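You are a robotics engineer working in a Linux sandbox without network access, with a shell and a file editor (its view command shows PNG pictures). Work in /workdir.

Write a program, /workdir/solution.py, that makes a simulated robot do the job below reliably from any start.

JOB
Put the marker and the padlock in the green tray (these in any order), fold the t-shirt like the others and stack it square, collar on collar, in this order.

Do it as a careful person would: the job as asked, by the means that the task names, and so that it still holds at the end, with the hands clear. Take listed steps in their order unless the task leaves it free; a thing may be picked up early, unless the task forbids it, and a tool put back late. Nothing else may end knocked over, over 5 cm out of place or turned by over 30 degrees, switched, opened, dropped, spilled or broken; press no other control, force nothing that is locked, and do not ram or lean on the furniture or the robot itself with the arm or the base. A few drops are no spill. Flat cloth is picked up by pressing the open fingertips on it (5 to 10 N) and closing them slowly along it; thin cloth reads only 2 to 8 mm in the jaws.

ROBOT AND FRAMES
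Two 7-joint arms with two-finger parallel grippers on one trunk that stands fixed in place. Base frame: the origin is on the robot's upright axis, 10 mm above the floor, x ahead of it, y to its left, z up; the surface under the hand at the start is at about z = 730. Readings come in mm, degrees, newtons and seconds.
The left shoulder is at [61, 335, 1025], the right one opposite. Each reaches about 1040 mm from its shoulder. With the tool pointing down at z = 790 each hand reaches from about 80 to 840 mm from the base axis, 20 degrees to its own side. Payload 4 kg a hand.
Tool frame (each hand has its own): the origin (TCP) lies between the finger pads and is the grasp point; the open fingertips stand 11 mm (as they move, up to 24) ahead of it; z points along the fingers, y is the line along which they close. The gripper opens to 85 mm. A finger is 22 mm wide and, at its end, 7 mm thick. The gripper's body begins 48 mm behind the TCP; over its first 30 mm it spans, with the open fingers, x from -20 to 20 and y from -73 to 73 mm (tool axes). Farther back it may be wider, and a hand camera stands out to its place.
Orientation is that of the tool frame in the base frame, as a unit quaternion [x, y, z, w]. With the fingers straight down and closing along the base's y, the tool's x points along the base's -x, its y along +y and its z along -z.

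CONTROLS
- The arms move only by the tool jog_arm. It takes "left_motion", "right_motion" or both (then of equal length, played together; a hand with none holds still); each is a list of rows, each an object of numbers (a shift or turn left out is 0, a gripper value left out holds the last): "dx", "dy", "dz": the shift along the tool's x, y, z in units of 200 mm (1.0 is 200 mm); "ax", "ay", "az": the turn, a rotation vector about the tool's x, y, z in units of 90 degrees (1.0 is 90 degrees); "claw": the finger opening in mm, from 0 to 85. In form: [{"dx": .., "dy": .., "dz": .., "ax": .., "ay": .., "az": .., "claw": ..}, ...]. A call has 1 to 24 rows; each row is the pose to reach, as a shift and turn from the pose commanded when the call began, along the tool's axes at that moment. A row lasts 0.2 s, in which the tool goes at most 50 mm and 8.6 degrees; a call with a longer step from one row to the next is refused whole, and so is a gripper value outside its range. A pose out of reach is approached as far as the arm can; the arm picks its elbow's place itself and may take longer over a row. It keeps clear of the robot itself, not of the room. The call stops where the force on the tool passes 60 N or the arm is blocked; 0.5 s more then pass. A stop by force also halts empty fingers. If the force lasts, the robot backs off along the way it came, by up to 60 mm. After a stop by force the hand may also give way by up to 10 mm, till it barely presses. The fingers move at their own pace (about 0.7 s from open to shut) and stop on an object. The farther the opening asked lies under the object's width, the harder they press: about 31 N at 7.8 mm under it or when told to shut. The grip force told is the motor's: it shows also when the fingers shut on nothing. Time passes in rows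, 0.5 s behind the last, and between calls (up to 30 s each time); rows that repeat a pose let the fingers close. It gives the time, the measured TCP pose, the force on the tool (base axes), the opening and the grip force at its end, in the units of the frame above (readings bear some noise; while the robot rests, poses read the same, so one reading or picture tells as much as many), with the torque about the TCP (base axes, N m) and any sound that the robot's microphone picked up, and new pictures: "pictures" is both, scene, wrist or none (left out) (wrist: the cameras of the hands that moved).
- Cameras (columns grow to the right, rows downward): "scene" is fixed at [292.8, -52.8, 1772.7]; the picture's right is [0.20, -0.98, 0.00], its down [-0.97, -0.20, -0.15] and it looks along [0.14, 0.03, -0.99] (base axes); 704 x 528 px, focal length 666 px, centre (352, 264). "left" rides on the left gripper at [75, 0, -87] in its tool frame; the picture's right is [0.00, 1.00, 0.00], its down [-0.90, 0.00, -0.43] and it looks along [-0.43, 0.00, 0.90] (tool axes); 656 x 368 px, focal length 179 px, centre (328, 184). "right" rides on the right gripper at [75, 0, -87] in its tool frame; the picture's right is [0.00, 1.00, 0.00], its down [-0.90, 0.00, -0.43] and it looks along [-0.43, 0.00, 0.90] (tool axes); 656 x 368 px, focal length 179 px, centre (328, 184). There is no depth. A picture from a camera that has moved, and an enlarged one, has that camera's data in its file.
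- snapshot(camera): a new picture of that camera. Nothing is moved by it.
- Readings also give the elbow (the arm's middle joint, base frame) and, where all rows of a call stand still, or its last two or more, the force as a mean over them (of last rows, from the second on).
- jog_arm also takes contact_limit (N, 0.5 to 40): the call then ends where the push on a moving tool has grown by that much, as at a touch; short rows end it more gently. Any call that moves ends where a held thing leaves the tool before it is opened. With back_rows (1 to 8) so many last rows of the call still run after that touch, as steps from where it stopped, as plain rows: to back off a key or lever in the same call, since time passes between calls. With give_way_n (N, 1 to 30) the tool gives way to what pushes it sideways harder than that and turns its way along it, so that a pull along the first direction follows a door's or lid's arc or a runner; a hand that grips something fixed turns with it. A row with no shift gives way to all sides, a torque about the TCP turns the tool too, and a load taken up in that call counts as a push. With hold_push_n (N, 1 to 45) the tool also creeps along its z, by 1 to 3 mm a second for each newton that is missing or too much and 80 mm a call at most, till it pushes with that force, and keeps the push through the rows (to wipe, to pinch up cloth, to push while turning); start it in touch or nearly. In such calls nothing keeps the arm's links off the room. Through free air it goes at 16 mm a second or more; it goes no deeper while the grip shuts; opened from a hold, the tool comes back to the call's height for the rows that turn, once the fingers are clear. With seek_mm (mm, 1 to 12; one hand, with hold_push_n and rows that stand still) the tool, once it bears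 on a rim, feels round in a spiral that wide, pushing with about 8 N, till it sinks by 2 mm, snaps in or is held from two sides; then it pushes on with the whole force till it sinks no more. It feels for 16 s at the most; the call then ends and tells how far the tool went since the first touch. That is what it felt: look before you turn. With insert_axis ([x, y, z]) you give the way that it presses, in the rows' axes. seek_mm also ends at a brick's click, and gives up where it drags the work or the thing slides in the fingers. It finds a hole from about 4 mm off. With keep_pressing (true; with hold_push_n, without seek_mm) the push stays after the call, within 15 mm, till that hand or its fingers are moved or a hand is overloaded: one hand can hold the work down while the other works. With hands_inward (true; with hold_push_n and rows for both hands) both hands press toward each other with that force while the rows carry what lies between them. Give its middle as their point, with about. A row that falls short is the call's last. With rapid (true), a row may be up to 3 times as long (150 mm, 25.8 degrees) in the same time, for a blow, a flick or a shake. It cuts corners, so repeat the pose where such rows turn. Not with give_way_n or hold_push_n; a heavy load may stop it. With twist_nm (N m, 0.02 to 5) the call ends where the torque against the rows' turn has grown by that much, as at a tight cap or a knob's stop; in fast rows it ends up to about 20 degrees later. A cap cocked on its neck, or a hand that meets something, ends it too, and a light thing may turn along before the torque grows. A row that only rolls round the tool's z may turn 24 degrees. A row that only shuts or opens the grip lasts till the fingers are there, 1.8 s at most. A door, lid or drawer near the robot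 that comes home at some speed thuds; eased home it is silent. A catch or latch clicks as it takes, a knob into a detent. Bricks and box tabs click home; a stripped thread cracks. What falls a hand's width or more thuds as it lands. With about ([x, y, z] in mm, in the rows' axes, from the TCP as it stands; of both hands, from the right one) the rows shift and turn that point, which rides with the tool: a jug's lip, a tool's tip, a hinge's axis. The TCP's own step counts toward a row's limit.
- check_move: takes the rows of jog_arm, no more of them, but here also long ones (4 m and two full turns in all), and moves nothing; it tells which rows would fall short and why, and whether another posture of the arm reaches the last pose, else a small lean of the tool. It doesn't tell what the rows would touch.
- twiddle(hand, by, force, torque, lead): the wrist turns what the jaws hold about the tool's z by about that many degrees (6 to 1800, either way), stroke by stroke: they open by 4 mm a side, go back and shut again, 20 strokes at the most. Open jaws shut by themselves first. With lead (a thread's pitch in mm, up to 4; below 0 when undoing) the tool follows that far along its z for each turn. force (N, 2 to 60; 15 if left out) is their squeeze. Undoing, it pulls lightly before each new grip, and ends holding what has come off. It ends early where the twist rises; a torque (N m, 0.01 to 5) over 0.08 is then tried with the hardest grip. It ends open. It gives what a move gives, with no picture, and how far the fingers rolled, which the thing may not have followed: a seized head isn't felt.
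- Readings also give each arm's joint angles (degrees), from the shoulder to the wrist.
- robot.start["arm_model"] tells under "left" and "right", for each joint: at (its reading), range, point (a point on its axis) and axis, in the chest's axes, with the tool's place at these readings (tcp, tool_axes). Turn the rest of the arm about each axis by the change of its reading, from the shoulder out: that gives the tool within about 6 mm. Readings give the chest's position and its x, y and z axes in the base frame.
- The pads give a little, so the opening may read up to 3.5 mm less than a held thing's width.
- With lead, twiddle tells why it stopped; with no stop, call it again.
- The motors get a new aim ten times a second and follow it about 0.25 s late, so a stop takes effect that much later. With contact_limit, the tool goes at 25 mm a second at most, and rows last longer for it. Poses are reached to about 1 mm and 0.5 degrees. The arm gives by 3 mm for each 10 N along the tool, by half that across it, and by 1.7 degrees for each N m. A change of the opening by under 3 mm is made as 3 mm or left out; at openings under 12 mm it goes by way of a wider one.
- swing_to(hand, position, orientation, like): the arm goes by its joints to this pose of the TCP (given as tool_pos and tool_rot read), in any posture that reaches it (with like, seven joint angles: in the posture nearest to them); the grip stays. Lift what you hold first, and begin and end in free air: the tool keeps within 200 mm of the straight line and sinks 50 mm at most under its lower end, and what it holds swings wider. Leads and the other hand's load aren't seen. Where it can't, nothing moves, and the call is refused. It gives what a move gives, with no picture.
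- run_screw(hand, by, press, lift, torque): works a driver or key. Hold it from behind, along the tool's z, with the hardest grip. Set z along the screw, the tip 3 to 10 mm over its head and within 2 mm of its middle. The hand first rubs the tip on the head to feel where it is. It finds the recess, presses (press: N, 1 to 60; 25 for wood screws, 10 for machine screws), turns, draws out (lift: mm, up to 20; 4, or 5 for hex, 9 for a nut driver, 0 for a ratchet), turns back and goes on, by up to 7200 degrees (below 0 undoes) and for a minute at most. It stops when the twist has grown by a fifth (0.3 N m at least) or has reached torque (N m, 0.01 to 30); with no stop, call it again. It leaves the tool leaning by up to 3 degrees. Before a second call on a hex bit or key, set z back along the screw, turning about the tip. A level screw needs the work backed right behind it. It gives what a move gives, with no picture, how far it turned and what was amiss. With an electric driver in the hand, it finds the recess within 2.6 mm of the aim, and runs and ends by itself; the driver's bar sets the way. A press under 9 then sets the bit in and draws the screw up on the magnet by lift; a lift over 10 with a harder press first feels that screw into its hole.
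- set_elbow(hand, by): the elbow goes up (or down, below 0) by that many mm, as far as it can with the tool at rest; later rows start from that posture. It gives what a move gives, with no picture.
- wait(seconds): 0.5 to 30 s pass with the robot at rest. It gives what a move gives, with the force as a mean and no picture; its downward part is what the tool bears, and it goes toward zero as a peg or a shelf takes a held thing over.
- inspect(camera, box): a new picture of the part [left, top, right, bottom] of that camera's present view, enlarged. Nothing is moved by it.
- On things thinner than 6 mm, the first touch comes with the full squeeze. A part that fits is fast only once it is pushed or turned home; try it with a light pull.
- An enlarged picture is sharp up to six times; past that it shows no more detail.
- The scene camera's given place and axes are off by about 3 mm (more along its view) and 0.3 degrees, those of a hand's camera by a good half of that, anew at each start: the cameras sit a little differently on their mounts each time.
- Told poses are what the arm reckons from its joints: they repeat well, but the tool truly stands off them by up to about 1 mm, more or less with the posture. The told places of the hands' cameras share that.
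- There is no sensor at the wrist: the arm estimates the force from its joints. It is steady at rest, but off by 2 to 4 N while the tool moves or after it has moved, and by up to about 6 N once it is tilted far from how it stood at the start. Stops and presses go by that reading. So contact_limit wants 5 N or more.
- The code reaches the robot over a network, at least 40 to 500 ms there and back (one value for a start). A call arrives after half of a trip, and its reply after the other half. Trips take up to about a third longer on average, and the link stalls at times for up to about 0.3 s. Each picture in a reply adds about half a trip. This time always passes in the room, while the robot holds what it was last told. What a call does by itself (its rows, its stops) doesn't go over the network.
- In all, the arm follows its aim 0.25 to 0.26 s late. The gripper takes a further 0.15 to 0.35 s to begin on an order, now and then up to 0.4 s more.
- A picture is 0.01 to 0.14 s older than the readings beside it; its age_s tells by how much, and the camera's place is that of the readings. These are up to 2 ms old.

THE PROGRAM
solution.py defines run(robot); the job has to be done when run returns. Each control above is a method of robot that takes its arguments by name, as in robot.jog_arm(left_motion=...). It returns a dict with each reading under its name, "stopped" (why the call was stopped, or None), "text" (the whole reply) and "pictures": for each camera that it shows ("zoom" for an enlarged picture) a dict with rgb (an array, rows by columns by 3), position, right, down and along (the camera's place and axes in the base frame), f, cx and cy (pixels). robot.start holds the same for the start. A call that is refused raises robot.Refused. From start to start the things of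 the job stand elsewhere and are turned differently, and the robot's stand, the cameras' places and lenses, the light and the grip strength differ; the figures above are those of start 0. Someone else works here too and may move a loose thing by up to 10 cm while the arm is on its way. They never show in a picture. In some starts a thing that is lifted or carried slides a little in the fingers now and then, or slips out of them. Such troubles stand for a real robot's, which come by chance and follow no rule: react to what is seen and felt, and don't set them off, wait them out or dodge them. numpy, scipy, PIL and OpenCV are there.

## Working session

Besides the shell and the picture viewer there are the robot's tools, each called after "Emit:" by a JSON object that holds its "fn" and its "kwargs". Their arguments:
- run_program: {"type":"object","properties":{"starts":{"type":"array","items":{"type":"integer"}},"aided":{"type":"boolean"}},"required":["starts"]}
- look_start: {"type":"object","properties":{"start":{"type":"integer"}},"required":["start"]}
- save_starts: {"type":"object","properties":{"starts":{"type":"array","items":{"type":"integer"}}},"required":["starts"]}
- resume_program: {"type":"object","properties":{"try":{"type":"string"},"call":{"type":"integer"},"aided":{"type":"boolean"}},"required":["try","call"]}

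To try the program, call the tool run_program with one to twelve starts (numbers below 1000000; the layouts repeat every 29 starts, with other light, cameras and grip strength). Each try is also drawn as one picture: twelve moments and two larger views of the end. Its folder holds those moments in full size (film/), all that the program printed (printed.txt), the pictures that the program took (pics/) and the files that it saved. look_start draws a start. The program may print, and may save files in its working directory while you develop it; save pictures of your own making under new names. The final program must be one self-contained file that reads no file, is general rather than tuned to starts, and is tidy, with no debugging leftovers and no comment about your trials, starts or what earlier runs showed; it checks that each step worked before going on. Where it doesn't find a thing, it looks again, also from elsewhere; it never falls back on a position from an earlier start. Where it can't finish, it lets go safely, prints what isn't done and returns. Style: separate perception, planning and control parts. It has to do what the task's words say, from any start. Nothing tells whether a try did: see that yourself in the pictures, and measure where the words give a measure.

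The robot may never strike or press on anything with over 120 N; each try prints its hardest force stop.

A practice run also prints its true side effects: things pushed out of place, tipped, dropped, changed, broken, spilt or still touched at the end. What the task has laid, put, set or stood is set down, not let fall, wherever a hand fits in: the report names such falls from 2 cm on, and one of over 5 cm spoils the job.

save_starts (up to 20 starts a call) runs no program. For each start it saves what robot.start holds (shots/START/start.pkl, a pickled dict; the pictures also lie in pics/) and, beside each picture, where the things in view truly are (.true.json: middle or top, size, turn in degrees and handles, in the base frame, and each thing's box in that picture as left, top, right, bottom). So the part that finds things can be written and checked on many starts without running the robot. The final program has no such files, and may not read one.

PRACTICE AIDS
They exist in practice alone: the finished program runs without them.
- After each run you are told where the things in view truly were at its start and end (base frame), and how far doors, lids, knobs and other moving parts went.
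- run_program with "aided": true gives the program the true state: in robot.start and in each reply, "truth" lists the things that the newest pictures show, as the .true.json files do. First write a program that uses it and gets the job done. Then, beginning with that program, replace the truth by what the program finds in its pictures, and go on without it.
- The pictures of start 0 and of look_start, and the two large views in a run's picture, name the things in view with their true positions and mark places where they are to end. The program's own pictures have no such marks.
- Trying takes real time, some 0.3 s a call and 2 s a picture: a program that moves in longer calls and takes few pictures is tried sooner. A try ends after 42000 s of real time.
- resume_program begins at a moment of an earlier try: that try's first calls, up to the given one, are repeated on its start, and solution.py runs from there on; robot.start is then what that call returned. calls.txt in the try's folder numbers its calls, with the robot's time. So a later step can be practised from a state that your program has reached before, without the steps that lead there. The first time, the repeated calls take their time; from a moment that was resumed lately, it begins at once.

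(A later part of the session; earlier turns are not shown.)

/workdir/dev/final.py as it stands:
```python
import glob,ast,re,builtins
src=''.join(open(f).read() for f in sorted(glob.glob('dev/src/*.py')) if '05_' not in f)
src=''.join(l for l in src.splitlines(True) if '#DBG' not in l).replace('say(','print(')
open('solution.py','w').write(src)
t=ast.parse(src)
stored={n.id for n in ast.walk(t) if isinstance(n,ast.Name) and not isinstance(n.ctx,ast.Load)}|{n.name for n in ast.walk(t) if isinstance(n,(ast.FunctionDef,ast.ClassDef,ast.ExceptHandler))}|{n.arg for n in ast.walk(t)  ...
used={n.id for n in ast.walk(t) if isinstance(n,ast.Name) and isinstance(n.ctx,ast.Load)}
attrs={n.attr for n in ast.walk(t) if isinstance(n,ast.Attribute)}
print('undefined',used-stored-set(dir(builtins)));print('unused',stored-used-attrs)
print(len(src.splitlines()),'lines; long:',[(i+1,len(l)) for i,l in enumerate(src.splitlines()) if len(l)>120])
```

Emit:
{"fn": "run_program", "kwargs": {"starts": [1,2,3,5,8], "aided": true}}

```text
start 1: the program ran to its end; ended at 153 s after 81 calls; force stops 0; side effects: none; picture: runs/053_start1/film.png
truly, at the start (base frame, mm): marker middle [473.0, 297.0, 743.0], turned -158.0 degrees; finds top [528.0, 100.0, 737.0], turned -93.0 degrees; padlock middle [325.0, 147.0, 741.0], turned -35.0 degrees; blue t-shirt middle [643.0, -297.0, 736.0], its own corners (two of the hem, then the upper outer ends) [[264.0, -526.0, 735.0], [289.0, -30.0, 735.0], [843.0, 56.0, 735.0], [807.0, -667.0, 735.0]], the middle of its top edge [956.0, -312.0, 735.0], 100% lying open; green tray middle [528.0, 100.0, 748.0], turned -93.0 degrees
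truly, at the end (base frame, mm): marker middle [505.0, 115.0, 747.0], turned 87.0 degrees; finds top [528.0, 100.0, 737.0], turned -93.0 degrees; padlock middle [541.0, 59.0, 745.0], turned -3.0 degrees; blue t-shirt middle [643.0, -297.0, 736.0], its own corners (two of the hem, then the upper outer ends) [[264.0, -526.0, 735.0], [289.0, -30.0, 735.0], [843.0, 56.0, 735.0], [807.0, -667.0, 735.0]], the middle of its top edge [956.0, -312.0, 735.0], 100% lying open; green tray middle [528.0, 100.0, 748.0], turned -93.0 degrees
{'CLOTH': False, 'SPOIL': {'marker': 30, 'padlock': -10}, 'SPOIL_OFFSET': {'marker': -60, 'padlock': 35}}
padlock offset 10.0
Trying again: the padlock did not come to rest inside the tray.
marker offset 35.0
Trying again: the marker did not come to rest inside the tray.
padlock offset 0.0
marker offset 4.0

start 2: the program ran to its end; ended at 108 s after 55 calls; force stops 0; side effects: none; picture: runs/053_start2/film.png
truly, at the start (base frame, mm): marker middle [364.0, -14.0, 743.0], turned 15.0 degrees; finds top [543.0, 91.0, 738.0], turned -84.0 degrees; padlock middle [404.0, 234.0, 742.0], turned 116.0 degrees; blue t-shirt middle [717.0, -283.0, 736.0], its own corners (two of the hem, then the upper outer ends) [[377.0, -568.0, 736.0], [326.0, -73.0, 736.0], [861.0, 96.0, 735.0], [935.0, -625.0, 735.0]], the middle of its top edge [1028.0, -251.0, 735.0], 100% lying open; green tray middle [543.0, 91.0, 749.0], turned -84.0 degrees
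truly, at the end (base frame, mm): marker middle [519.0, 77.0, 747.0], turned -84.0 degrees; finds top [543.0, 91.0, 738.0], turned -84.0 degrees; padlock middle [552.0, 132.0, 746.0], turned 6.0 degrees; blue t-shirt middle [717.0, -283.0, 736.0], its own corners (two of the hem, then the upper outer ends) [[377.0, -568.0, 736.0], [326.0, -73.0, 736.0], [861.0, 96.0, 735.0], [935.0, -625.0, 735.0]], the middle of its top edge [1028.0, -251.0, 735.0], 100% lying open; green tray middle [543.0, 91.0, 749.0], turned -84.0 degrees
{'CLOTH': False, 'SPOIL': {'marker': 25, 'padlock': -12}}
padlock offset -12.0
Trying again: what was held slipped out of the fingers.
marker offset 3.0

start 3: the program ran to its end; ended at 160 s after 80 calls; force stops 0; side effects: none; picture: runs/053_start3/film.png
truly, at the start (base frame, mm): marker middle [382.0, 4.0, 751.0], turned 7.0 degrees; finds top [581.0, 47.0, 745.0], turned -97.0 degrees; padlock middle [512.0, 231.0, 749.0], turned 52.0 degrees; blue t-shirt middle [668.0, -356.0, 743.0], its own corners (two of the hem, then the upper outer ends) [[273.0, -559.0, 743.0], [333.0, -65.0, 743.0], [892.0, -19.0, 743.0], [805.0, -738.0, 742.0]], the middle of its top edge [978.0, -394.0, 743.0], 100% lying open; green tray middle [581.0, 47.0, 756.0], turned -97.0 degrees
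truly, at the end (base frame, mm): marker middle [593.0, 32.0, 755.0], turned -98.0 degrees; finds top [581.0, 47.0, 745.0], turned -97.0 degrees; padlock middle [570.0, 91.0, 753.0], turned -7.0 degrees; blue t-shirt middle [668.0, -356.0, 743.0], its own corners (two of the hem, then the upper outer ends) [[273.0, -559.0, 743.0], [333.0, -65.0, 743.0], [892.0, -19.0, 743.0], [805.0, -738.0, 742.0]], the middle of its top edge [978.0, -394.0, 743.0], 100% lying open; green tray middle [581.0, 47.0, 756.0], turned -97.0 degrees
{'CLOTH': False, 'SPOIL': {'marker': -30, 'padlock': 14}, 'SPOIL_OFFSET': {'marker': -55, 'padlock': 35}}
padlock offset 14.0
Trying again: the padlock did not come to rest inside the tray.
marker offset 33.0
padlock offset -3.0
marker offset 6.0

start 5: the program ran to its end; ended at 121 s after 62 calls; force stops 0; side effects: none; picture: runs/053_start5/film.png
truly, at the start (base frame, mm): marker middle [364.0, 292.0, 743.0], turned -151.0 degrees; finds top [514.0, 214.0, 738.0], turned -90.0 degrees; padlock middle [398.0, 140.0, 742.0], turned -86.0 degrees; blue t-shirt middle [651.0, -175.0, 736.0], its own corners (two of the hem, then the upper outer ends) [[285.0, -426.0, 736.0], [282.0, 71.0, 736.0], [831.0, 188.0, 735.0], [836.0, -536.0, 735.0]], the middle of its top edge [964.0, -173.0, 735.0], 100% lying open; green tray middle [514.0, 214.0, 749.0], turned -90.0 degrees
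truly, at the end (base frame, mm): marker middle [490.0, 229.0, 747.0], turned 90.0 degrees; finds top [514.0, 214.0, 738.0], turned -90.0 degrees; padlock middle [527.0, 176.0, 746.0], turned -177.0 degrees; blue t-shirt middle [651.0, -175.0, 736.0], its own corners (two of the hem, then the upper outer ends) [[285.0, -426.0, 736.0], [282.0, 71.0, 736.0], [831.0, 188.0, 735.0], [836.0, -536.0, 735.0]], the middle of its top edge [964.0, -173.0, 735.0], 100% lying open; green tray middle [514.0, 214.0, 749.0], turned -90.0 degrees; folded blue t-shirt middle [457.0, -612.0, 763.0], turned -86.0 degrees; folded blue t-shirt middle [472.0, -603.0, 743.0], turned -88.0 degrees
{'CLOTH': False, 'SPOIL': {'marker': -62, 'padlock': 22}}
padlock offset -17.0
marker offset -54.0
Trying again: the marker is held only by its end.
marker offset 6.0

start 8: the program ran to its end; ended at 163 s after 81 calls; force stops 0; side effects: none; picture: runs/053_start8/film.png
truly, at the start (base frame, mm): marker middle [450.0, 163.0, 750.0], turned -1.0 degrees; finds top [611.0, 155.0, 744.0], turned -97.0 degrees; padlock middle [503.0, 260.0, 748.0], turned -59.0 degrees; blue t-shirt middle [698.0, -249.0, 742.0], its own corners (two of the hem, then the upper outer ends) [[304.0, -451.0, 742.0], [363.0, 43.0, 742.0], [923.0, 89.0, 742.0], [836.0, -630.0, 741.0]], the middle of its top edge [1009.0, -286.0, 742.0], 100% lying open; green tray middle [611.0, 155.0, 755.0], turned -97.0 degrees
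truly, at the end (base frame, mm): marker middle [584.0, 147.0, 754.0], turned -98.0 degrees; finds top [611.0, 155.0, 744.0], turned -97.0 degrees; padlock middle [630.0, 197.0, 752.0], turned 173.0 degrees; blue t-shirt middle [698.0, -249.0, 742.0], its own corners (two of the hem, then the upper outer ends) [[304.0, -451.0, 742.0], [363.0, 43.0, 742.0], [923.0, 89.0, 742.0], [836.0, -630.0, 741.0]], the middle of its top edge [1009.0, -286.0, 742.0], 100% lying open; folded blue t-shirt middle [440.0, -652.0, 770.0], turned -96.0 degrees; green tray middle [611.0, 155.0, 755.0], turned -97.0 degrees; folded blue t-shirt middle [458.0, -649.0, 749.0], turned -98.0 degrees
{'CLOTH': False, 'SPOIL': {'marker': 32, 'padlock': 14}, 'SPOIL_OFFSET': {'marker': 62, 'padlock': 30}}
padlock offset -13.0
Trying again: the padlock did not come to rest inside the tray.
marker offset -25.0
Trying again: the marker did not come to rest inside the tray.
padlock offset 3.0
marker offset 3.0
```

```bash
cd /workdir; python dev/final.py; cp solution.py dev/final054.py; cp -r dev/src dev/src054; sed -n '/    def grip(self/,/    # The t-shirt/p' solution.py; cat dev/fin2.py
```

```text
undefined set()
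unused {None, '_', 'run', '__call__', '__init__'}
1168 lines; long: []
    def grip(self, thing, place, heading):
        """Shuts the jaws on the thing, which may be propped on the tray's rim. Returns the height at which they did."""
        arms = self.arms
        propped = TRAY_RIM if share_over_tray(self.tray, thing, place) else 0
        arms.move({"left": [grip_pose(place, thing.grip_at, heading, propped + height, thing.width + 2 * PLAY)
                            for height in (55, TRAY_RIM)]})
        touched = arms.touch_down("left", propped + TRAY_RIM + 18)
        level = touched_height(arms.pose("left"), arms.opening("left"))
        if not touched or level > self.table + propped + 9:
            raise Trouble(f"the fingers did not come down beside the {thing.name}")
        arms.set_opening("left", 0, rise=3 + thing.width / 10)
        reading = arms.opening("left")
        if abs(reading + 1 - thing.width) > 5:
            arms.let_go("left")
            raise Trouble(f"the jaws read {reading} mm, which is not the {thing.name}")
        if not propped:
            self.felt_heights.append(level)
            self.table = min(self.felt_heights)
        return level

    def carry_to_tray(self, thing, goal):
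        """Carries the held thing low over the table. Returns how far ahead of its planned seat it sits in the hand."""
        arms = self.arms
        arms.move({"left": [shifted(arms.pose("left"), UP * CARRY_HEIGHT)]}, pace=25, holding=True)
        arms.move({"left": [grip_pose(backdrop(self.tray, goal), 0, goal.yaw, CARRY_HEIGHT)]}, holding=True)
        tip, rotation, _ = arms.pose("left")
        offset = find_held_end(arms.look("left"), tip, rotation.apply([1, 0, 0])) - thing.body / 2
        if abs(offset) > 35:
            raise Trouble(f"the {thing.name} is held only by its end")
        return offset

    def lower(self, thing, place, heading):
        """Lowers the held thing into the frame `place`. Returns whether it came to rest there."""
        arms = self.arms
        arms.move({"left": [grip_pose(place, thing.grip_at, heading, height)
                            for height in (CARRY_HEIGHT, CARRY_HEIGHT, TRAY_RIM + 6)]}, holding=True)
        touched = arms.touch_down("left", arms.pose("left").tip[2] - self.table + 8)
        return touched and place.local(arms.pose("left").tip)[2] < TRAY_RIM - 6

    def move_to_tray(self, thing, place, other):
        """One attempt. If it fails with the thing in the hand, the thing is put back."""
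        arms = self.arms
        place, heading = self.close_in(thing, place)
        shift = tray_shift_needed(self.tray, thing, place)
        if shift.any() and np.linalg.norm(self.tray_shift + shift) < 45:
            self.nudge_tray(shift)
            return
        try:
            level = self.grip(thing, place, heading)
            place = Frame([*place.origin[:2], level], place.yaw)
            goal = Frame([*berth(self.tray, thing, other)[:2], level],
                         nearest_angle(self.tray.frame.yaw, heading / 2 - 20, 180))
            offset = self.carry_to_tray(thing, goal)
            if not self.lower(thing, Frame(goal(-offset, 0), goal.yaw + place.yaw - heading), goal.yaw):
                raise Trouble(f"the {thing.name} did not come to rest inside the tray")
            arms.let_go("left")
        except Trouble:
            arms.rise("left", max(CARRY_HEIGHT - place.local(arms.pose("left").tip)[2], 0))
            if arms.holds_something("left"):
                self.lower(thing, place, heading)
                arms.let_go("left")
            raise

    def put_things_in_tray(self):
        """Takes the things in turn, so that one which lies in the other's way is cleared first."""
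        places = self.find_things()
        for thing, other in [THINGS, THINGS[::-1]] * (TRIES + 2):
            if share_over_tray(self.tray, thing, places[thing]) < 1:
                try:
                    self.move_to_tray(thing, places[thing], places[other])
                except Trouble as trouble:
                    print(f"Trying again: {trouble}.")
                places = self.find_things()
        self.check_tray(places)

    def check_tray(self, places):
        for thing, place in places.items():
            if share_over_tray(self.tray, thing, place) < 1:
                raise Trouble(f"the {thing.name} is not in the tray")

    # The t-shirt
import sys,glob,re,os;sys.path.insert(0,'dev');sys.path.insert(0,'.')
if os.path.exists("out/o.png"):os.remove("out/o.png")
from common import *
import solution as S
ims=[]
for run in sorted(sum([glob.glob(f'runs/{a}*') for a in sys.argv[1:]],[])):
  try:
    L=sorted(glob.glob(run+'/pics/*_left.png'))[-1]
    R=sorted(glob.glob(run+'/pics/*_right.png'))
    ld=lambda f:dict(loadpic(f),opening=85)
    before=[ld(f) for f in R if f<L][-2:];after=[ld(f) for f in R if f>L]
    first=[ld(f) for f in R[4:6]]
    def rough(P):
        p=P[1];o=p['position'];d=p['along']-0.5*p['down'];c=o+d*(775-o[2])/d[2]
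        return S.fit_box(S.outline_near(P,775,c),0)
    pile0=S.find_pile(first,rough(first),735)
    pile=S.find_pile(before,rough(before),735)
    top=S.Frame(pile.frame(0,0,8),pile.frame.yaw)
    st=S.find_folded(after[:2],top)
    loc=pile.frame.local(S.outline_near(after[:1],top.origin[2],top.origin));loc2=pile.frame.local(S.outline_near(after[1:2],top.origin[2],top.origin))
    en=S.find_folded(after[-2:],S.Frame(pile0.frame(0,0,8),pile0.frame.yaw))
    print(run[5:],'pile %.0fx%.0f stack %.0fx%.0f end %.0fx%.0f | over L %.0f R %.0f far %.0f near %.0f | moved %s turned %.0f'%(pile.length,pile.width,st.length,st.width,en.length,en.width,loc[:,1].max()-pile.width/2,-loc2[:,1].min()-pile.width/2,loc2[:,0].max()-pile.length/2,-loc2[:,0].min()-pile.length/2,pile0.frame.local(en.frame.origin)[:2].round(),en.frame.yaw-pile0.frame.yaw),open(run+'/printed.txt').read().count('\n'))
    def tile(p,f,txt):
        im=ortho(p,f.origin[2],f.origin,f.ahead,f.left,(-215,215),(-180,180),1,False)
        a,b=int(pile.width/2),int(pile.length/2)
        cv2.rectangle(im,(180-a,215-b),(180+a,215+b),(255,0,0),1);cv2.putText(im,txt,(4,14),0,.5,(255,0,0),1);return im
    m=os.environ.get('M','ab')
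    if 'a' in m: ims.append(tile(after[0],top,run[5:]))
    if 'b' in m: ims.append(tile(after[-2],en.frame,run[5:]+' end'))
    if 'c' in m: ims.append(tile(after[-1],en.frame,run[5:]+' end R'))
  except Exception as e: print(run,repr(e))
n=4 if len(ims) not in(9,10) else 5
while len(ims)%n and len(ims)>n:ims.append(ims[0]*0)
cv2.imwrite('out/o.png',np.vstack([np.hstack(ims[i:i+n]) for i in range(0,len(ims),n)])[...,::-1])
```

Emit:
{"fn": "resume_program", "kwargs": {"try": "050_start436", "call": 40}}

```text
start 436: the program ran to its end; ended at 290 s after 85 calls; force stops 0; side effects: none; picture: runs/054_start436/film.png
truly, at the start (base frame, mm): marker middle [473.0, 297.0, 747.0], turned -158.0 degrees; finds top [528.0, 100.0, 742.0], turned -93.0 degrees; padlock middle [325.0, 147.0, 746.0], turned -35.0 degrees; blue t-shirt middle [643.0, -297.0, 740.0], its own corners (two of the hem, then the upper outer ends) [[264.0, -526.0, 739.0], [289.0, -30.0, 739.0], [843.0, 56.0, 739.0], [807.0, -667.0, 739.0]], the middle of its top edge [956.0, -312.0, 739.0], 100% lying open; green tray middle [528.0, 100.0, 753.0], turned -93.0 degrees
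truly, at the end (base frame, mm): marker middle [509.0, 110.0, 752.0], turned 87.0 degrees; finds top [528.0, 100.0, 742.0], turned -93.0 degrees; padlock middle [540.0, 64.0, 750.0], turned -3.0 degrees; blue t-shirt middle [415.0, -716.0, 791.0], its own corners (two of the hem, then the upper outer ends) [[567.0, -679.0, 781.0], [561.0, -764.0, 787.0], [496.0, -686.0, 805.0], [494.0, -736.0, 793.0]], the middle of its top edge [592.0, -705.0, 779.0], 26% lying open; green tray middle [528.0, 100.0, 753.0], turned -93.0 degrees
```

Emit:
{"fn": "run_program", "kwargs": {"starts": [500,501,502,503,504,505,506,507,508,509,510,511]}}

```text
start 500: the program ran to its end; ended at 222 s after 98 calls; force stops 0; side effects: none; picture: runs/055_start500/film.png
truly, at the start (base frame, mm): marker middle [364.0, 250.0, 754.0], turned 7.0 degrees; finds top [531.0, 302.0, 748.0], turned -86.0 degrees; padlock middle [401.0, 337.0, 752.0], turned 138.0 degrees; blue t-shirt middle [691.0, -78.0, 746.0], its own corners (two of the hem, then the upper outer ends) [[341.0, -350.0, 746.0], [308.0, 146.0, 746.0], [850.0, 295.0, 746.0], [897.0, -428.0, 745.0]], the middle of its top edge [1004.0, -58.0, 746.0], 100% lying open; green tray middle [531.0, 302.0, 759.0], turned -86.0 degrees
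truly, at the end (base frame, mm): marker middle [508.0, 290.0, 758.0], turned -87.0 degrees; finds top [531.0, 302.0, 748.0], turned -86.0 degrees; padlock middle [544.0, 344.0, 756.0], turned -177.0 degrees; blue t-shirt middle [507.0, -525.0, 798.0], its own corners (two of the hem, then the upper outer ends) [[639.0, -505.0, 804.0], [662.0, -591.0, 798.0], [586.0, -475.0, 809.0], [589.0, -540.0, 799.0]], the middle of its top edge [679.0, -499.0, 785.0], 27% lying open; folded blue t-shirt middle [517.0, -519.0, 773.0], turned -85.0 degrees; folded blue t-shirt middle [534.0, -518.0, 753.0], turned -87.0 degrees; green tray middle [531.0, 302.0, 759.0], turned -86.0 degrees

start 501: the program ran to its end; ended at 233 s after 106 calls; force stops 0; side effects: none; picture: runs/055_start501/film.png
truly, at the start (base frame, mm): marker middle [450.0, 163.0, 748.0], turned -1.0 degrees; finds top [611.0, 155.0, 743.0], turned -97.0 degrees; padlock middle [503.0, 260.0, 747.0], turned -59.0 degrees; blue t-shirt middle [698.0, -249.0, 741.0], its own corners (two of the hem, then the upper outer ends) [[304.0, -451.0, 741.0], [363.0, 43.0, 741.0], [923.0, 89.0, 740.0], [836.0, -630.0, 740.0]], the middle of its top edge [1009.0, -286.0, 741.0], 100% lying open; green tray middle [611.0, 155.0, 754.0], turned -97.0 degrees
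truly, at the end (base frame, mm): marker middle [641.0, 142.0, 752.0], turned -100.0 degrees; finds top [611.0, 155.0, 743.0], turned -97.0 degrees; padlock middle [604.0, 197.0, 751.0], turned 174.0 degrees; blue t-shirt middle [435.0, -657.0, 792.0], its own corners (two of the hem, then the upper outer ends) [[574.0, -641.0, 788.0], [561.0, -720.0, 799.0], [525.0, -636.0, 803.0], [504.0, -662.0, 783.0]], the middle of its top edge [609.0, -672.0, 780.0], 27% lying open; folded blue t-shirt middle [447.0, -655.0, 768.0], turned -93.0 degrees; green tray middle [611.0, 155.0, 754.0], turned -97.0 degrees; folded blue t-shirt middle [462.0, -652.0, 748.0], turned -95.0 degrees
Trying again: the jaws read 0.0 mm, which is not the padlock.

start 502: the program ran to its end; ended at 242 s after 98 calls; force stops 0; side effects: none; picture: runs/055_start502/film.png
truly, at the start (base frame, mm): marker middle [336.0, 145.0, 746.0], turned -19.0 degrees; finds top [475.0, 200.0, 741.0], turned -91.0 degrees; padlock middle [356.0, 383.0, 745.0], turned 61.0 degrees; blue t-shirt middle [602.0, -193.0, 739.0], its own corners (two of the hem, then the upper outer ends) [[229.0, -434.0, 738.0], [240.0, 64.0, 738.0], [792.0, 165.0, 738.0], [776.0, -559.0, 738.0]], the middle of its top edge [915.0, -200.0, 738.0], 100% lying open; green tray middle [475.0, 200.0, 752.0], turned -91.0 degrees
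truly, at the end (base frame, mm): marker middle [455.0, 191.0, 751.0], turned -91.0 degrees; finds top [475.0, 200.0, 741.0], turned -91.0 degrees; padlock middle [490.0, 239.0, 749.0], turned 0.0 degrees; blue t-shirt middle [394.0, -640.0, 790.0], its own corners (two of the hem, then the upper outer ends) [[527.0, -602.0, 784.0], [527.0, -665.0, 790.0], [461.0, -579.0, 800.0], [474.0, -674.0, 786.0]], the middle of its top edge [569.0, -628.0, 778.0], 26% lying open; green tray middle [475.0, 200.0, 752.0], turned -91.0 degrees; folded blue t-shirt middle [399.0, -638.0, 766.0], turned -88.0 degrees; folded blue t-shirt middle [414.0, -634.0, 746.0], turned -89.0 degrees

start 503: the program ran to its end; ended at 221 s after 98 calls; force stops 0; side effects: none; picture: runs/055_start503/film.png
truly, at the start (base frame, mm): marker middle [359.0, 257.0, 748.0], turned 29.0 degrees; finds top [537.0, 299.0, 743.0], turned -89.0 degrees; padlock middle [346.0, 422.0, 747.0], turned -177.0 degrees; blue t-shirt middle [680.0, -88.0, 741.0], its own corners (two of the hem, then the upper outer ends) [[319.0, -345.0, 740.0], [308.0, 152.0, 740.0], [855.0, 278.0, 740.0], [871.0, -446.0, 740.0]], the middle of its top edge [993.0, -81.0, 740.0], 100% lying open; green tray middle [537.0, 299.0, 754.0], turned -89.0 degrees
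truly, at the end (base frame, mm): marker middle [514.0, 291.0, 752.0], turned -89.0 degrees; finds top [537.0, 299.0, 743.0], turned -89.0 degrees; padlock middle [552.0, 341.0, 751.0], turned -179.0 degrees; blue t-shirt middle [480.0, -542.0, 792.0], its own corners (two of the hem, then the upper outer ends) [[617.0, -500.0, 780.0], [659.0, -639.0, 787.0], [552.0, -502.0, 803.0], [562.0, -552.0, 793.0]], the middle of its top edge [652.0, -549.0, 780.0], 26% lying open; folded blue t-shirt middle [488.0, -530.0, 768.0], turned -86.0 degrees; folded blue t-shirt middle [503.0, -528.0, 748.0], turned -88.0 degrees; green tray middle [537.0, 299.0, 754.0], turned -89.0 degrees
Not done: leaving the pile square in its place, with the hands clear (the stack is 25 mm larger than the pile was).

start 504: the program ran to its end; ended at 202 s after 97 calls; force stops 0; side effects: none; picture: runs/055_start504/film.png
truly, at the start (base frame, mm): marker middle [388.0, 97.0, 756.0], turned 15.0 degrees; finds top [527.0, 163.0, 751.0], turned -90.0 degrees; padlock middle [376.0, 218.0, 755.0], turned -2.0 degrees; blue t-shirt middle [661.0, -228.0, 749.0], its own corners (two of the hem, then the upper outer ends) [[293.0, -475.0, 749.0], [295.0, 22.0, 749.0], [845.0, 134.0, 748.0], [842.0, -590.0, 748.0]], the middle of its top edge [974.0, -229.0, 749.0], 100% lying open; green tray middle [527.0, 163.0, 762.0], turned -90.0 degrees
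truly, at the end (base frame, mm): marker middle [501.0, 153.0, 761.0], turned -90.0 degrees; finds top [527.0, 163.0, 751.0], turned -90.0 degrees; padlock middle [540.0, 203.0, 759.0], turned 0.0 degrees; blue t-shirt middle [453.0, -679.0, 800.0], its own corners (two of the hem, then the upper outer ends) [[598.0, -633.0, 793.0], [625.0, -745.0, 791.0], [527.0, -633.0, 809.0], [539.0, -703.0, 791.0]], the middle of its top edge [627.0, -667.0, 788.0], 27% lying open; green tray middle [527.0, 163.0, 762.0], turned -90.0 degrees; folded blue t-shirt middle [464.0, -677.0, 776.0], turned -87.0 degrees

start 505: the program ran to its end; ended at 229 s after 97 calls; force stops 0; side effects: none; picture: runs/055_start505/film.png
truly, at the start (base frame, mm): marker middle [387.0, 86.0, 743.0], turned -10.0 degrees; finds top [530.0, 196.0, 738.0], turned -86.0 degrees; padlock middle [394.0, 204.0, 742.0], turned 47.0 degrees; blue t-shirt middle [692.0, -183.0, 736.0], its own corners (two of the hem, then the upper outer ends) [[342.0, -457.0, 735.0], [308.0, 40.0, 735.0], [849.0, 190.0, 735.0], [898.0, -532.0, 735.0]], the middle of its top edge [1004.0, -162.0, 735.0], 100% lying open; green tray middle [530.0, 196.0, 749.0], turned -86.0 degrees
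truly, at the end (base frame, mm): marker middle [509.0, 186.0, 747.0], turned -86.0 degrees; finds top [531.0, 196.0, 738.0], turned -86.0 degrees; padlock middle [546.0, 235.0, 746.0], turned 4.0 degrees; blue t-shirt middle [515.0, -646.0, 787.0], its own corners (two of the hem, then the upper outer ends) [[631.0, -591.0, 775.0], [649.0, -680.0, 793.0], [608.0, -618.0, 795.0], [597.0, -665.0, 778.0]], the middle of its top edge [688.0, -632.0, 774.0], 27% lying open; green tray middle [531.0, 196.0, 749.0], turned -86.0 degrees; folded blue t-shirt middle [527.0, -635.0, 763.0], turned -83.0 degrees
Not done: folding and stacking the t-shirt (the stack is 30 mm larger than the pile was).
Not done: leaving the pile square in its place, with the hands clear (the stack is 30 mm larger than the pile was).

start 506: the program ran to its end; ended at 209 s after 97 calls; force stops 0; side effects: none; picture: runs/055_start506/film.png
truly, at the start (base frame, mm): marker middle [386.0, 181.0, 744.0], turned -18.0 degrees; finds top [532.0, 221.0, 739.0], turned -94.0 degrees; padlock middle [321.0, 267.0, 743.0], turned -151.0 degrees; blue t-shirt middle [637.0, -178.0, 737.0], its own corners (two of the hem, then the upper outer ends) [[252.0, -398.0, 737.0], [290.0, 98.0, 737.0], [847.0, 170.0, 736.0], [792.0, -552.0, 736.0]], the middle of its top edge [950.0, -201.0, 736.0], 100% lying open; green tray middle [532.0, 221.0, 750.0], turned -94.0 degrees
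truly, at the end (base frame, mm): marker middle [509.0, 214.0, 748.0], turned -94.0 degrees; finds top [532.0, 221.0, 739.0], turned -94.0 degrees; padlock middle [552.0, 262.0, 747.0], turned 176.0 degrees; blue t-shirt middle [393.0, -602.0, 789.0], its own corners (two of the hem, then the upper outer ends) [[524.0, -589.0, 776.0], [554.0, -681.0, 779.0], [477.0, -572.0, 807.0], [466.0, -619.0, 784.0]], the middle of its top edge [568.0, -612.0, 776.0], 26% lying open; folded blue t-shirt middle [401.0, -600.0, 764.0], turned -92.0 degrees; green tray middle [532.0, 221.0, 750.0], turned -94.0 degrees; folded blue t-shirt middle [416.0, -598.0, 744.0], turned -93.0 degrees

start 507: the program ran to its end; ended at 205 s after 98 calls; force stops 0; side effects: none; picture: runs/055_start507/film.png
truly, at the start (base frame, mm): marker middle [323.0, 224.0, 745.0], turned 7.0 degrees; finds top [474.0, 264.0, 739.0], turned -90.0 degrees; padlock middle [301.0, 327.0, 743.0], turned -73.0 degrees; blue t-shirt middle [606.0, -127.0, 738.0], its own corners (two of the hem, then the upper outer ends) [[237.0, -373.0, 737.0], [240.0, 125.0, 737.0], [791.0, 234.0, 737.0], [785.0, -490.0, 737.0]], the middle of its top edge [919.0, -129.0, 737.0], 100% lying open; green tray middle [474.0, 264.0, 750.0], turned -90.0 degrees
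truly, at the end (base frame, mm): marker middle [453.0, 256.0, 749.0], turned -90.0 degrees; finds top [474.0, 264.0, 739.0], turned -90.0 degrees; padlock middle [490.0, 301.0, 747.0], turned 180.0 degrees; blue t-shirt middle [393.0, -564.0, 789.0], its own corners (two of the hem, then the upper outer ends) [[537.0, -530.0, 776.0], [530.0, -569.0, 786.0], [458.0, -505.0, 797.0], [472.0, -598.0, 786.0]], the middle of its top edge [568.0, -553.0, 776.0], 25% lying open; folded blue t-shirt middle [403.0, -560.0, 765.0], turned -87.0 degrees; folded blue t-shirt middle [417.0, -557.0, 744.0], turned -89.0 degrees; green tray middle [474.0, 264.0, 750.0], turned -90.0 degrees

start 508: the program ran to its end; ended at 208 s after 97 calls; force stops 0; side effects: none; picture: runs/055_start508/film.png
truly, at the start (base frame, mm): marker middle [319.0, 109.0, 754.0], turned 14.0 degrees; finds top [495.0, 196.0, 749.0], turned -90.0 degrees; padlock middle [355.0, 235.0, 753.0], turned -97.0 degrees; blue t-shirt middle [631.0, -194.0, 747.0], its own corners (two of the hem, then the upper outer ends) [[264.0, -443.0, 747.0], [263.0, 54.0, 747.0], [812.0, 169.0, 746.0], [814.0, -555.0, 746.0]], the middle of its top edge [944.0, -193.0, 746.0], 100% lying open; green tray middle [495.0, 196.0, 760.0], turned -90.0 degrees
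truly, at the end (base frame, mm): marker middle [472.0, 185.0, 758.0], turned -90.0 degrees; finds top [495.0, 196.0, 749.0], turned -90.0 degrees; padlock middle [512.0, 235.0, 757.0], turned -180.0 degrees; blue t-shirt middle [427.0, -626.0, 797.0], its own corners (two of the hem, then the upper outer ends) [[572.0, -593.0, 790.0], [586.0, -660.0, 791.0], [492.0, -569.0, 807.0], [509.0, -656.0, 792.0]], the middle of its top edge [604.0, -613.0, 786.0], 26% lying open; green tray middle [495.0, 196.0, 760.0], turned -90.0 degrees; folded blue t-shirt middle [435.0, -627.0, 774.0], turned -87.0 degrees; folded blue t-shirt middle [450.0, -623.0, 754.0], turned -88.0 degrees

start 509: the program ran to its end; ended at 201 s after 97 calls; force stops 0; side effects: none; picture: runs/055_start509/film.png
truly, at the start (base frame, mm): marker middle [352.0, 183.0, 743.0], turned 27.0 degrees; finds top [504.0, 232.0, 737.0], turned -83.0 degrees; padlock middle [318.0, 302.0, 741.0], turned -59.0 degrees; blue t-shirt middle [683.0, -140.0, 735.0], its own corners (two of the hem, then the upper outer ends) [[347.0, -430.0, 735.0], [290.0, 64.0, 735.0], [822.0, 241.0, 735.0], [906.0, -479.0, 734.0]], the middle of its top edge [994.0, -104.0, 735.0], 100% lying open; green tray middle [504.0, 232.0, 748.0], turned -83.0 degrees
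truly, at the end (base frame, mm): marker middle [481.0, 219.0, 747.0], turned -84.0 degrees; finds top [504.0, 232.0, 737.0], turned -83.0 degrees; padlock middle [513.0, 273.0, 745.0], turned -173.0 degrees; blue t-shirt middle [525.0, -632.0, 787.0], its own corners (two of the hem, then the upper outer ends) [[647.0, -604.0, 784.0], [683.0, -659.0, 780.0], [600.0, -588.0, 806.0], [618.0, -648.0, 783.0]], the middle of its top edge [696.0, -602.0, 774.0], 27% lying open; green tray middle [504.0, 232.0, 748.0], turned -83.0 degrees; folded blue t-shirt middle [536.0, -625.0, 763.0], turned -80.0 degrees

start 510: the program ran to its end; ended at 244 s after 97 calls; force stops 0; side effects: none; picture: runs/055_start510/film.png
truly, at the start (base frame, mm): marker middle [328.0, 239.0, 748.0], turned 13.0 degrees; finds top [493.0, 263.0, 743.0], turned -91.0 degrees; padlock middle [359.0, 375.0, 747.0], turned -24.0 degrees; blue t-shirt middle [625.0, -128.0, 741.0], its own corners (two of the hem, then the upper outer ends) [[255.0, -374.0, 741.0], [260.0, 124.0, 741.0], [810.0, 232.0, 740.0], [803.0, -492.0, 740.0]], the middle of its top edge [938.0, -131.0, 741.0], 100% lying open; green tray middle [493.0, 263.0, 754.0], turned -91.0 degrees
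truly, at the end (base frame, mm): marker middle [474.0, 253.0, 753.0], turned -90.0 degrees; finds top [493.0, 263.0, 743.0], turned -91.0 degrees; padlock middle [509.0, 306.0, 751.0], turned -1.0 degrees; blue t-shirt middle [404.0, -567.0, 792.0], its own corners (two of the hem, then the upper outer ends) [[551.0, -535.0, 780.0], [520.0, -600.0, 799.0], [467.0, -535.0, 798.0], [491.0, -597.0, 787.0]], the middle of its top edge [577.0, -548.0, 780.0], 26% lying open; folded blue t-shirt middle [414.0, -567.0, 768.0], turned -88.0 degrees; folded blue t-shirt middle [429.0, -566.0, 748.0], turned -90.0 degrees; green tray middle [493.0, 263.0, 754.0], turned -91.0 degrees

start 511: the program ran to its end; ended at 227 s after 97 calls; force stops 0; side effects: none; picture: runs/055_start511/film.png
truly, at the start (base frame, mm): marker middle [376.0, 141.0, 747.0], turned -8.0 degrees; finds top [575.0, 166.0, 741.0], turned -95.0 degrees; padlock middle [433.0, 232.0, 745.0], turned 7.0 degrees; blue t-shirt middle [673.0, -235.0, 739.0], its own corners (two of the hem, then the upper outer ends) [[285.0, -448.0, 739.0], [331.0, 47.0, 739.0], [888.0, 109.0, 739.0], [821.0, -612.0, 739.0]], the middle of its top edge [985.0, -264.0, 739.0], 100% lying open; green tray middle [575.0, 166.0, 752.0], turned -95.0 degrees
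truly, at the end (base frame, mm): marker middle [545.0, 158.0, 751.0], turned -96.0 degrees; finds top [573.0, 166.0, 741.0], turned -96.0 degrees; padlock middle [589.0, 206.0, 749.0], turned -6.0 degrees; blue t-shirt middle [433.0, -677.0, 791.0], its own corners (two of the hem, then the upper outer ends) [[558.0, -663.0, 783.0], [594.0, -766.0, 783.0], [515.0, -653.0, 811.0], [519.0, -720.0, 782.0]], the middle of its top edge [605.0, -681.0, 778.0], 27% lying open; green tray middle [573.0, 166.0, 752.0], turned -96.0 degrees; folded blue t-shirt middle [441.0, -675.0, 767.0], turned -91.0 degrees
```

```bash
cd /workdir; M=b python dev/fin2.py 055; python dev/shape.py 055; cat dev/shape.py
```

```text
055_start500 pile 352x273 stack 365x274 end 366x273 | over L 1 R 13 far 8 near 10 | moved [ 4. -4.] turned -0 0
055_start501 pile 355x273 stack 365x273 end 362x273 | over L 2 R 8 far 4 near 18 | moved [ 8. -6.] turned 2 1
055_start502 pile 350x271 stack 369x264 end 362x265 | over L 2 R 2 far 13 near 17 | moved [12. -1.] turned 2 0
055_start503 pile 353x273 stack 356x281 end 356x282 | over L 1 R 22 far 6 near 3 | moved [  5. -13.] turned -0 1
055_start504 pile 351x271 stack 360x273 end 362x274 | over L 5 R 11 far 8 near 5 | moved [13. -4.] turned 1 0
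055_start505 pile 354x274 stack 359x282 end 358x283 | over L 1 R 26 far 7 near 6 | moved [  6. -14.] turned -1 2
055_start506 pile 352x273 stack 362x267 end 360x268 | over L 2 R 4 far 10 near -1 | moved [ 9. -7.] turned 1 0
055_start507 pile 355x274 stack 376x268 end 364x268 | over L 2 R 2 far 11 near 21 | moved [ 7. -3.] turned 3 0
055_start508 pile 352x273 stack 363x267 end 363x267 | over L 2 R 0 far 11 near 8 | moved [10.  2.] turned 3 0
055_start509 pile 352x272 stack 359x274 end 361x277 | over L 3 R 11 far 3 near 5 | moved [  6. -13.] turned 2 0
055_start510 pile 352x272 stack 368x266 end 364x267 | over L 5 R 2 far 7 near 20 | moved [2. 5.] turned 2 0
055_start511 pile 351x273 stack 361x272 end 362x273 | over L 14 R 6 far 8 near 9 | moved [14. -6.] turned 3 0
 500   -2    5  511  128 -132  130 -130  130 -129  130 -137   79  -75   80  -67  138 -150
 501   -3   -4  457  130 -136  132 -131  132 -132  131 -138   73  -81   71  -83  139 -144
 502   -2    3  395  122 -134  126 -129  128 -129  133 -134   74  -78   81  -73  138 -138
 503    0    4  481  122 -142  128 -134  136 -130  136 -168   64  -88   48 -106  138 -159
 504   -2    3  453  127 -134  128 -130  131 -129  129 -134   77  -76   79  -71  141 -146
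 505   -2    7  506  125 -135  129 -131  131 -130  131 -135   73  -81   60  -81  138 -163
 506   -2   -2  409  126 -132  129 -131  129 -129  131 -138   72  -80   73  -80  138 -140
 507   -2    3  396  127 -137  131 -133  133 -131  135 -136   75  -79   78  -75  139 -139
 508   -2    3  428  124 -132  128 -128  128 -129  130 -138   78  -76   83  -72  138 -136
 509   -3    9  504  126 -135  129 -131  131 -130  130 -137   74  -76   74  -80  139 -146
 510   -2    2  407  123 -130  127 -128  127 -128  127 -137   82  -68   92  -62  141 -138
 511   -4   -2  445  131 -130  131 -128  130 -131  130 -136   73  -80   70  -77  151 -143
 506   -2    3  449  126 -134  129 -130  130 -130  131 -139   75  -78   74  -77  140 -145
 3.5  0.9  3.4 41.7  2.8  3.2  1.6  1.8  2.4  1.2  2.4  8.7  4.4  4.6 11.0 10.5  3.5  7.9
 0.2 -0.5 -0.1 -0.5  0.0  0.7 -0.2  0.7 -0.8  0.4 -0.7  0.7  0.9  0.9  1.0  0.9  0.0  0.8
 0.2 -0.5 -0.0 -0.3  0.2  0.8 -0.1  0.7 -0.8  0.4 -0.7  0.8  1.0  0.9  0.9  1.0  0.1  0.6
 0.6 -0.6 -0.4 -0.1  0.5  0.4  0.3  0.4 -0.1 -0.3 -0.3  0.2  0.0  0.1  0.0  0.1  1.0  0.2
 0.4 -0.5 -0.5 -0.8  0.0  0.5 -0.1  0.6 -0.6  0.1 -0.3  0.5  0.5  0.6  0.8  0.6  0.2  1.0
import sys,glob,re,os;sys.path.insert(0,'dev');sys.path.insert(0,'.')
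from common import *
import solution as S
rows=[];ims=[]
def tips(loc):
    a=loc[loc[:,1]>20];b=loc[loc[:,1]<-20]
    f=lambda a:a[a[:,0]>a[:,0].max()-2.5].mean(0)
    return f(a),f(b)
def sides(loc,u):
    a=loc[np.abs(loc[:,0]-u)<6,1];return a.max(),a.min()
for run in sorted(sum([glob.glob(f'runs/{a}*') for a in sys.argv[1:]],[])):
  try:
    LL=sorted(glob.glob(run+'/pics/*_left.png'));L=LL[-1]
    R=sorted(glob.glob(run+'/pics/*_right.png'))
    ld=lambda f:dict(loadpic(f),opening=85)
    bf=[f for f in R if f<L]
    before=[ld(f) for f in bf[-2:]];after=[ld(f) for f in R if f>L]
    sp=[ld(LL[-2]),ld(bf[-3])]
    def rough(P):
        p=P[1];o=p['position'];d=p['along']-0.5*p['down'];c=o+d*(775-o[2])/d[2]
        return S.fit_box(S.outline_near(P,775,c),0)
    pile=S.find_pile(before,rough(before),735);tab=pile.frame.origin[2]-43
    c=(sp[0]['position']+sp[1]['position'])/2;c[2]=tab+5
    strip=S.find_folded(sp,S.Frame(c,-4))
    sl=strip.frame.local(S.outline_near(sp,tab+5,strip.frame.origin))
    a,b=tips(sl);far=strip.length/2
    top=S.Frame(pile.frame(0,0,8),pile.frame.yaw)
    l1=pile.frame.local(S.outline_near(after[:1],top.origin[2],top.origin));l2=pile.frame.local(S.outline_near(after[1:2],top.origin[2],top.origin))
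    A=tips(l1)[0];B=tips(l2)[1]
    r=[int(run[-3:]),strip.frame.yaw,pile.frame.yaw,pile.frame.origin[0],*sides(sl,far-60),*sides(sl,far-200),*sides(sl,0),*sides(sl,-far+30),a[1],b[1],A[1],B[1],l1[l1[:,0]>0,1].max(),l2[l2[:,0]>0,1].min()]
    rows.append(r);print(' '.join('%4.0f'%x for x in r))
  except Exception as e: print(run,repr(e))
rows=np.array(rows);np.save('out/shape.npy',rows)
print(' '.join('%4.0f'%x for x in rows.mean(0)));print(' '.join('%4.1f'%x for x in rows.std(0)))
for k in (-4,-3,-2,-1):print(' '.join('%4.1f'%x for x in np.corrcoef(rows.T)[k]))
```

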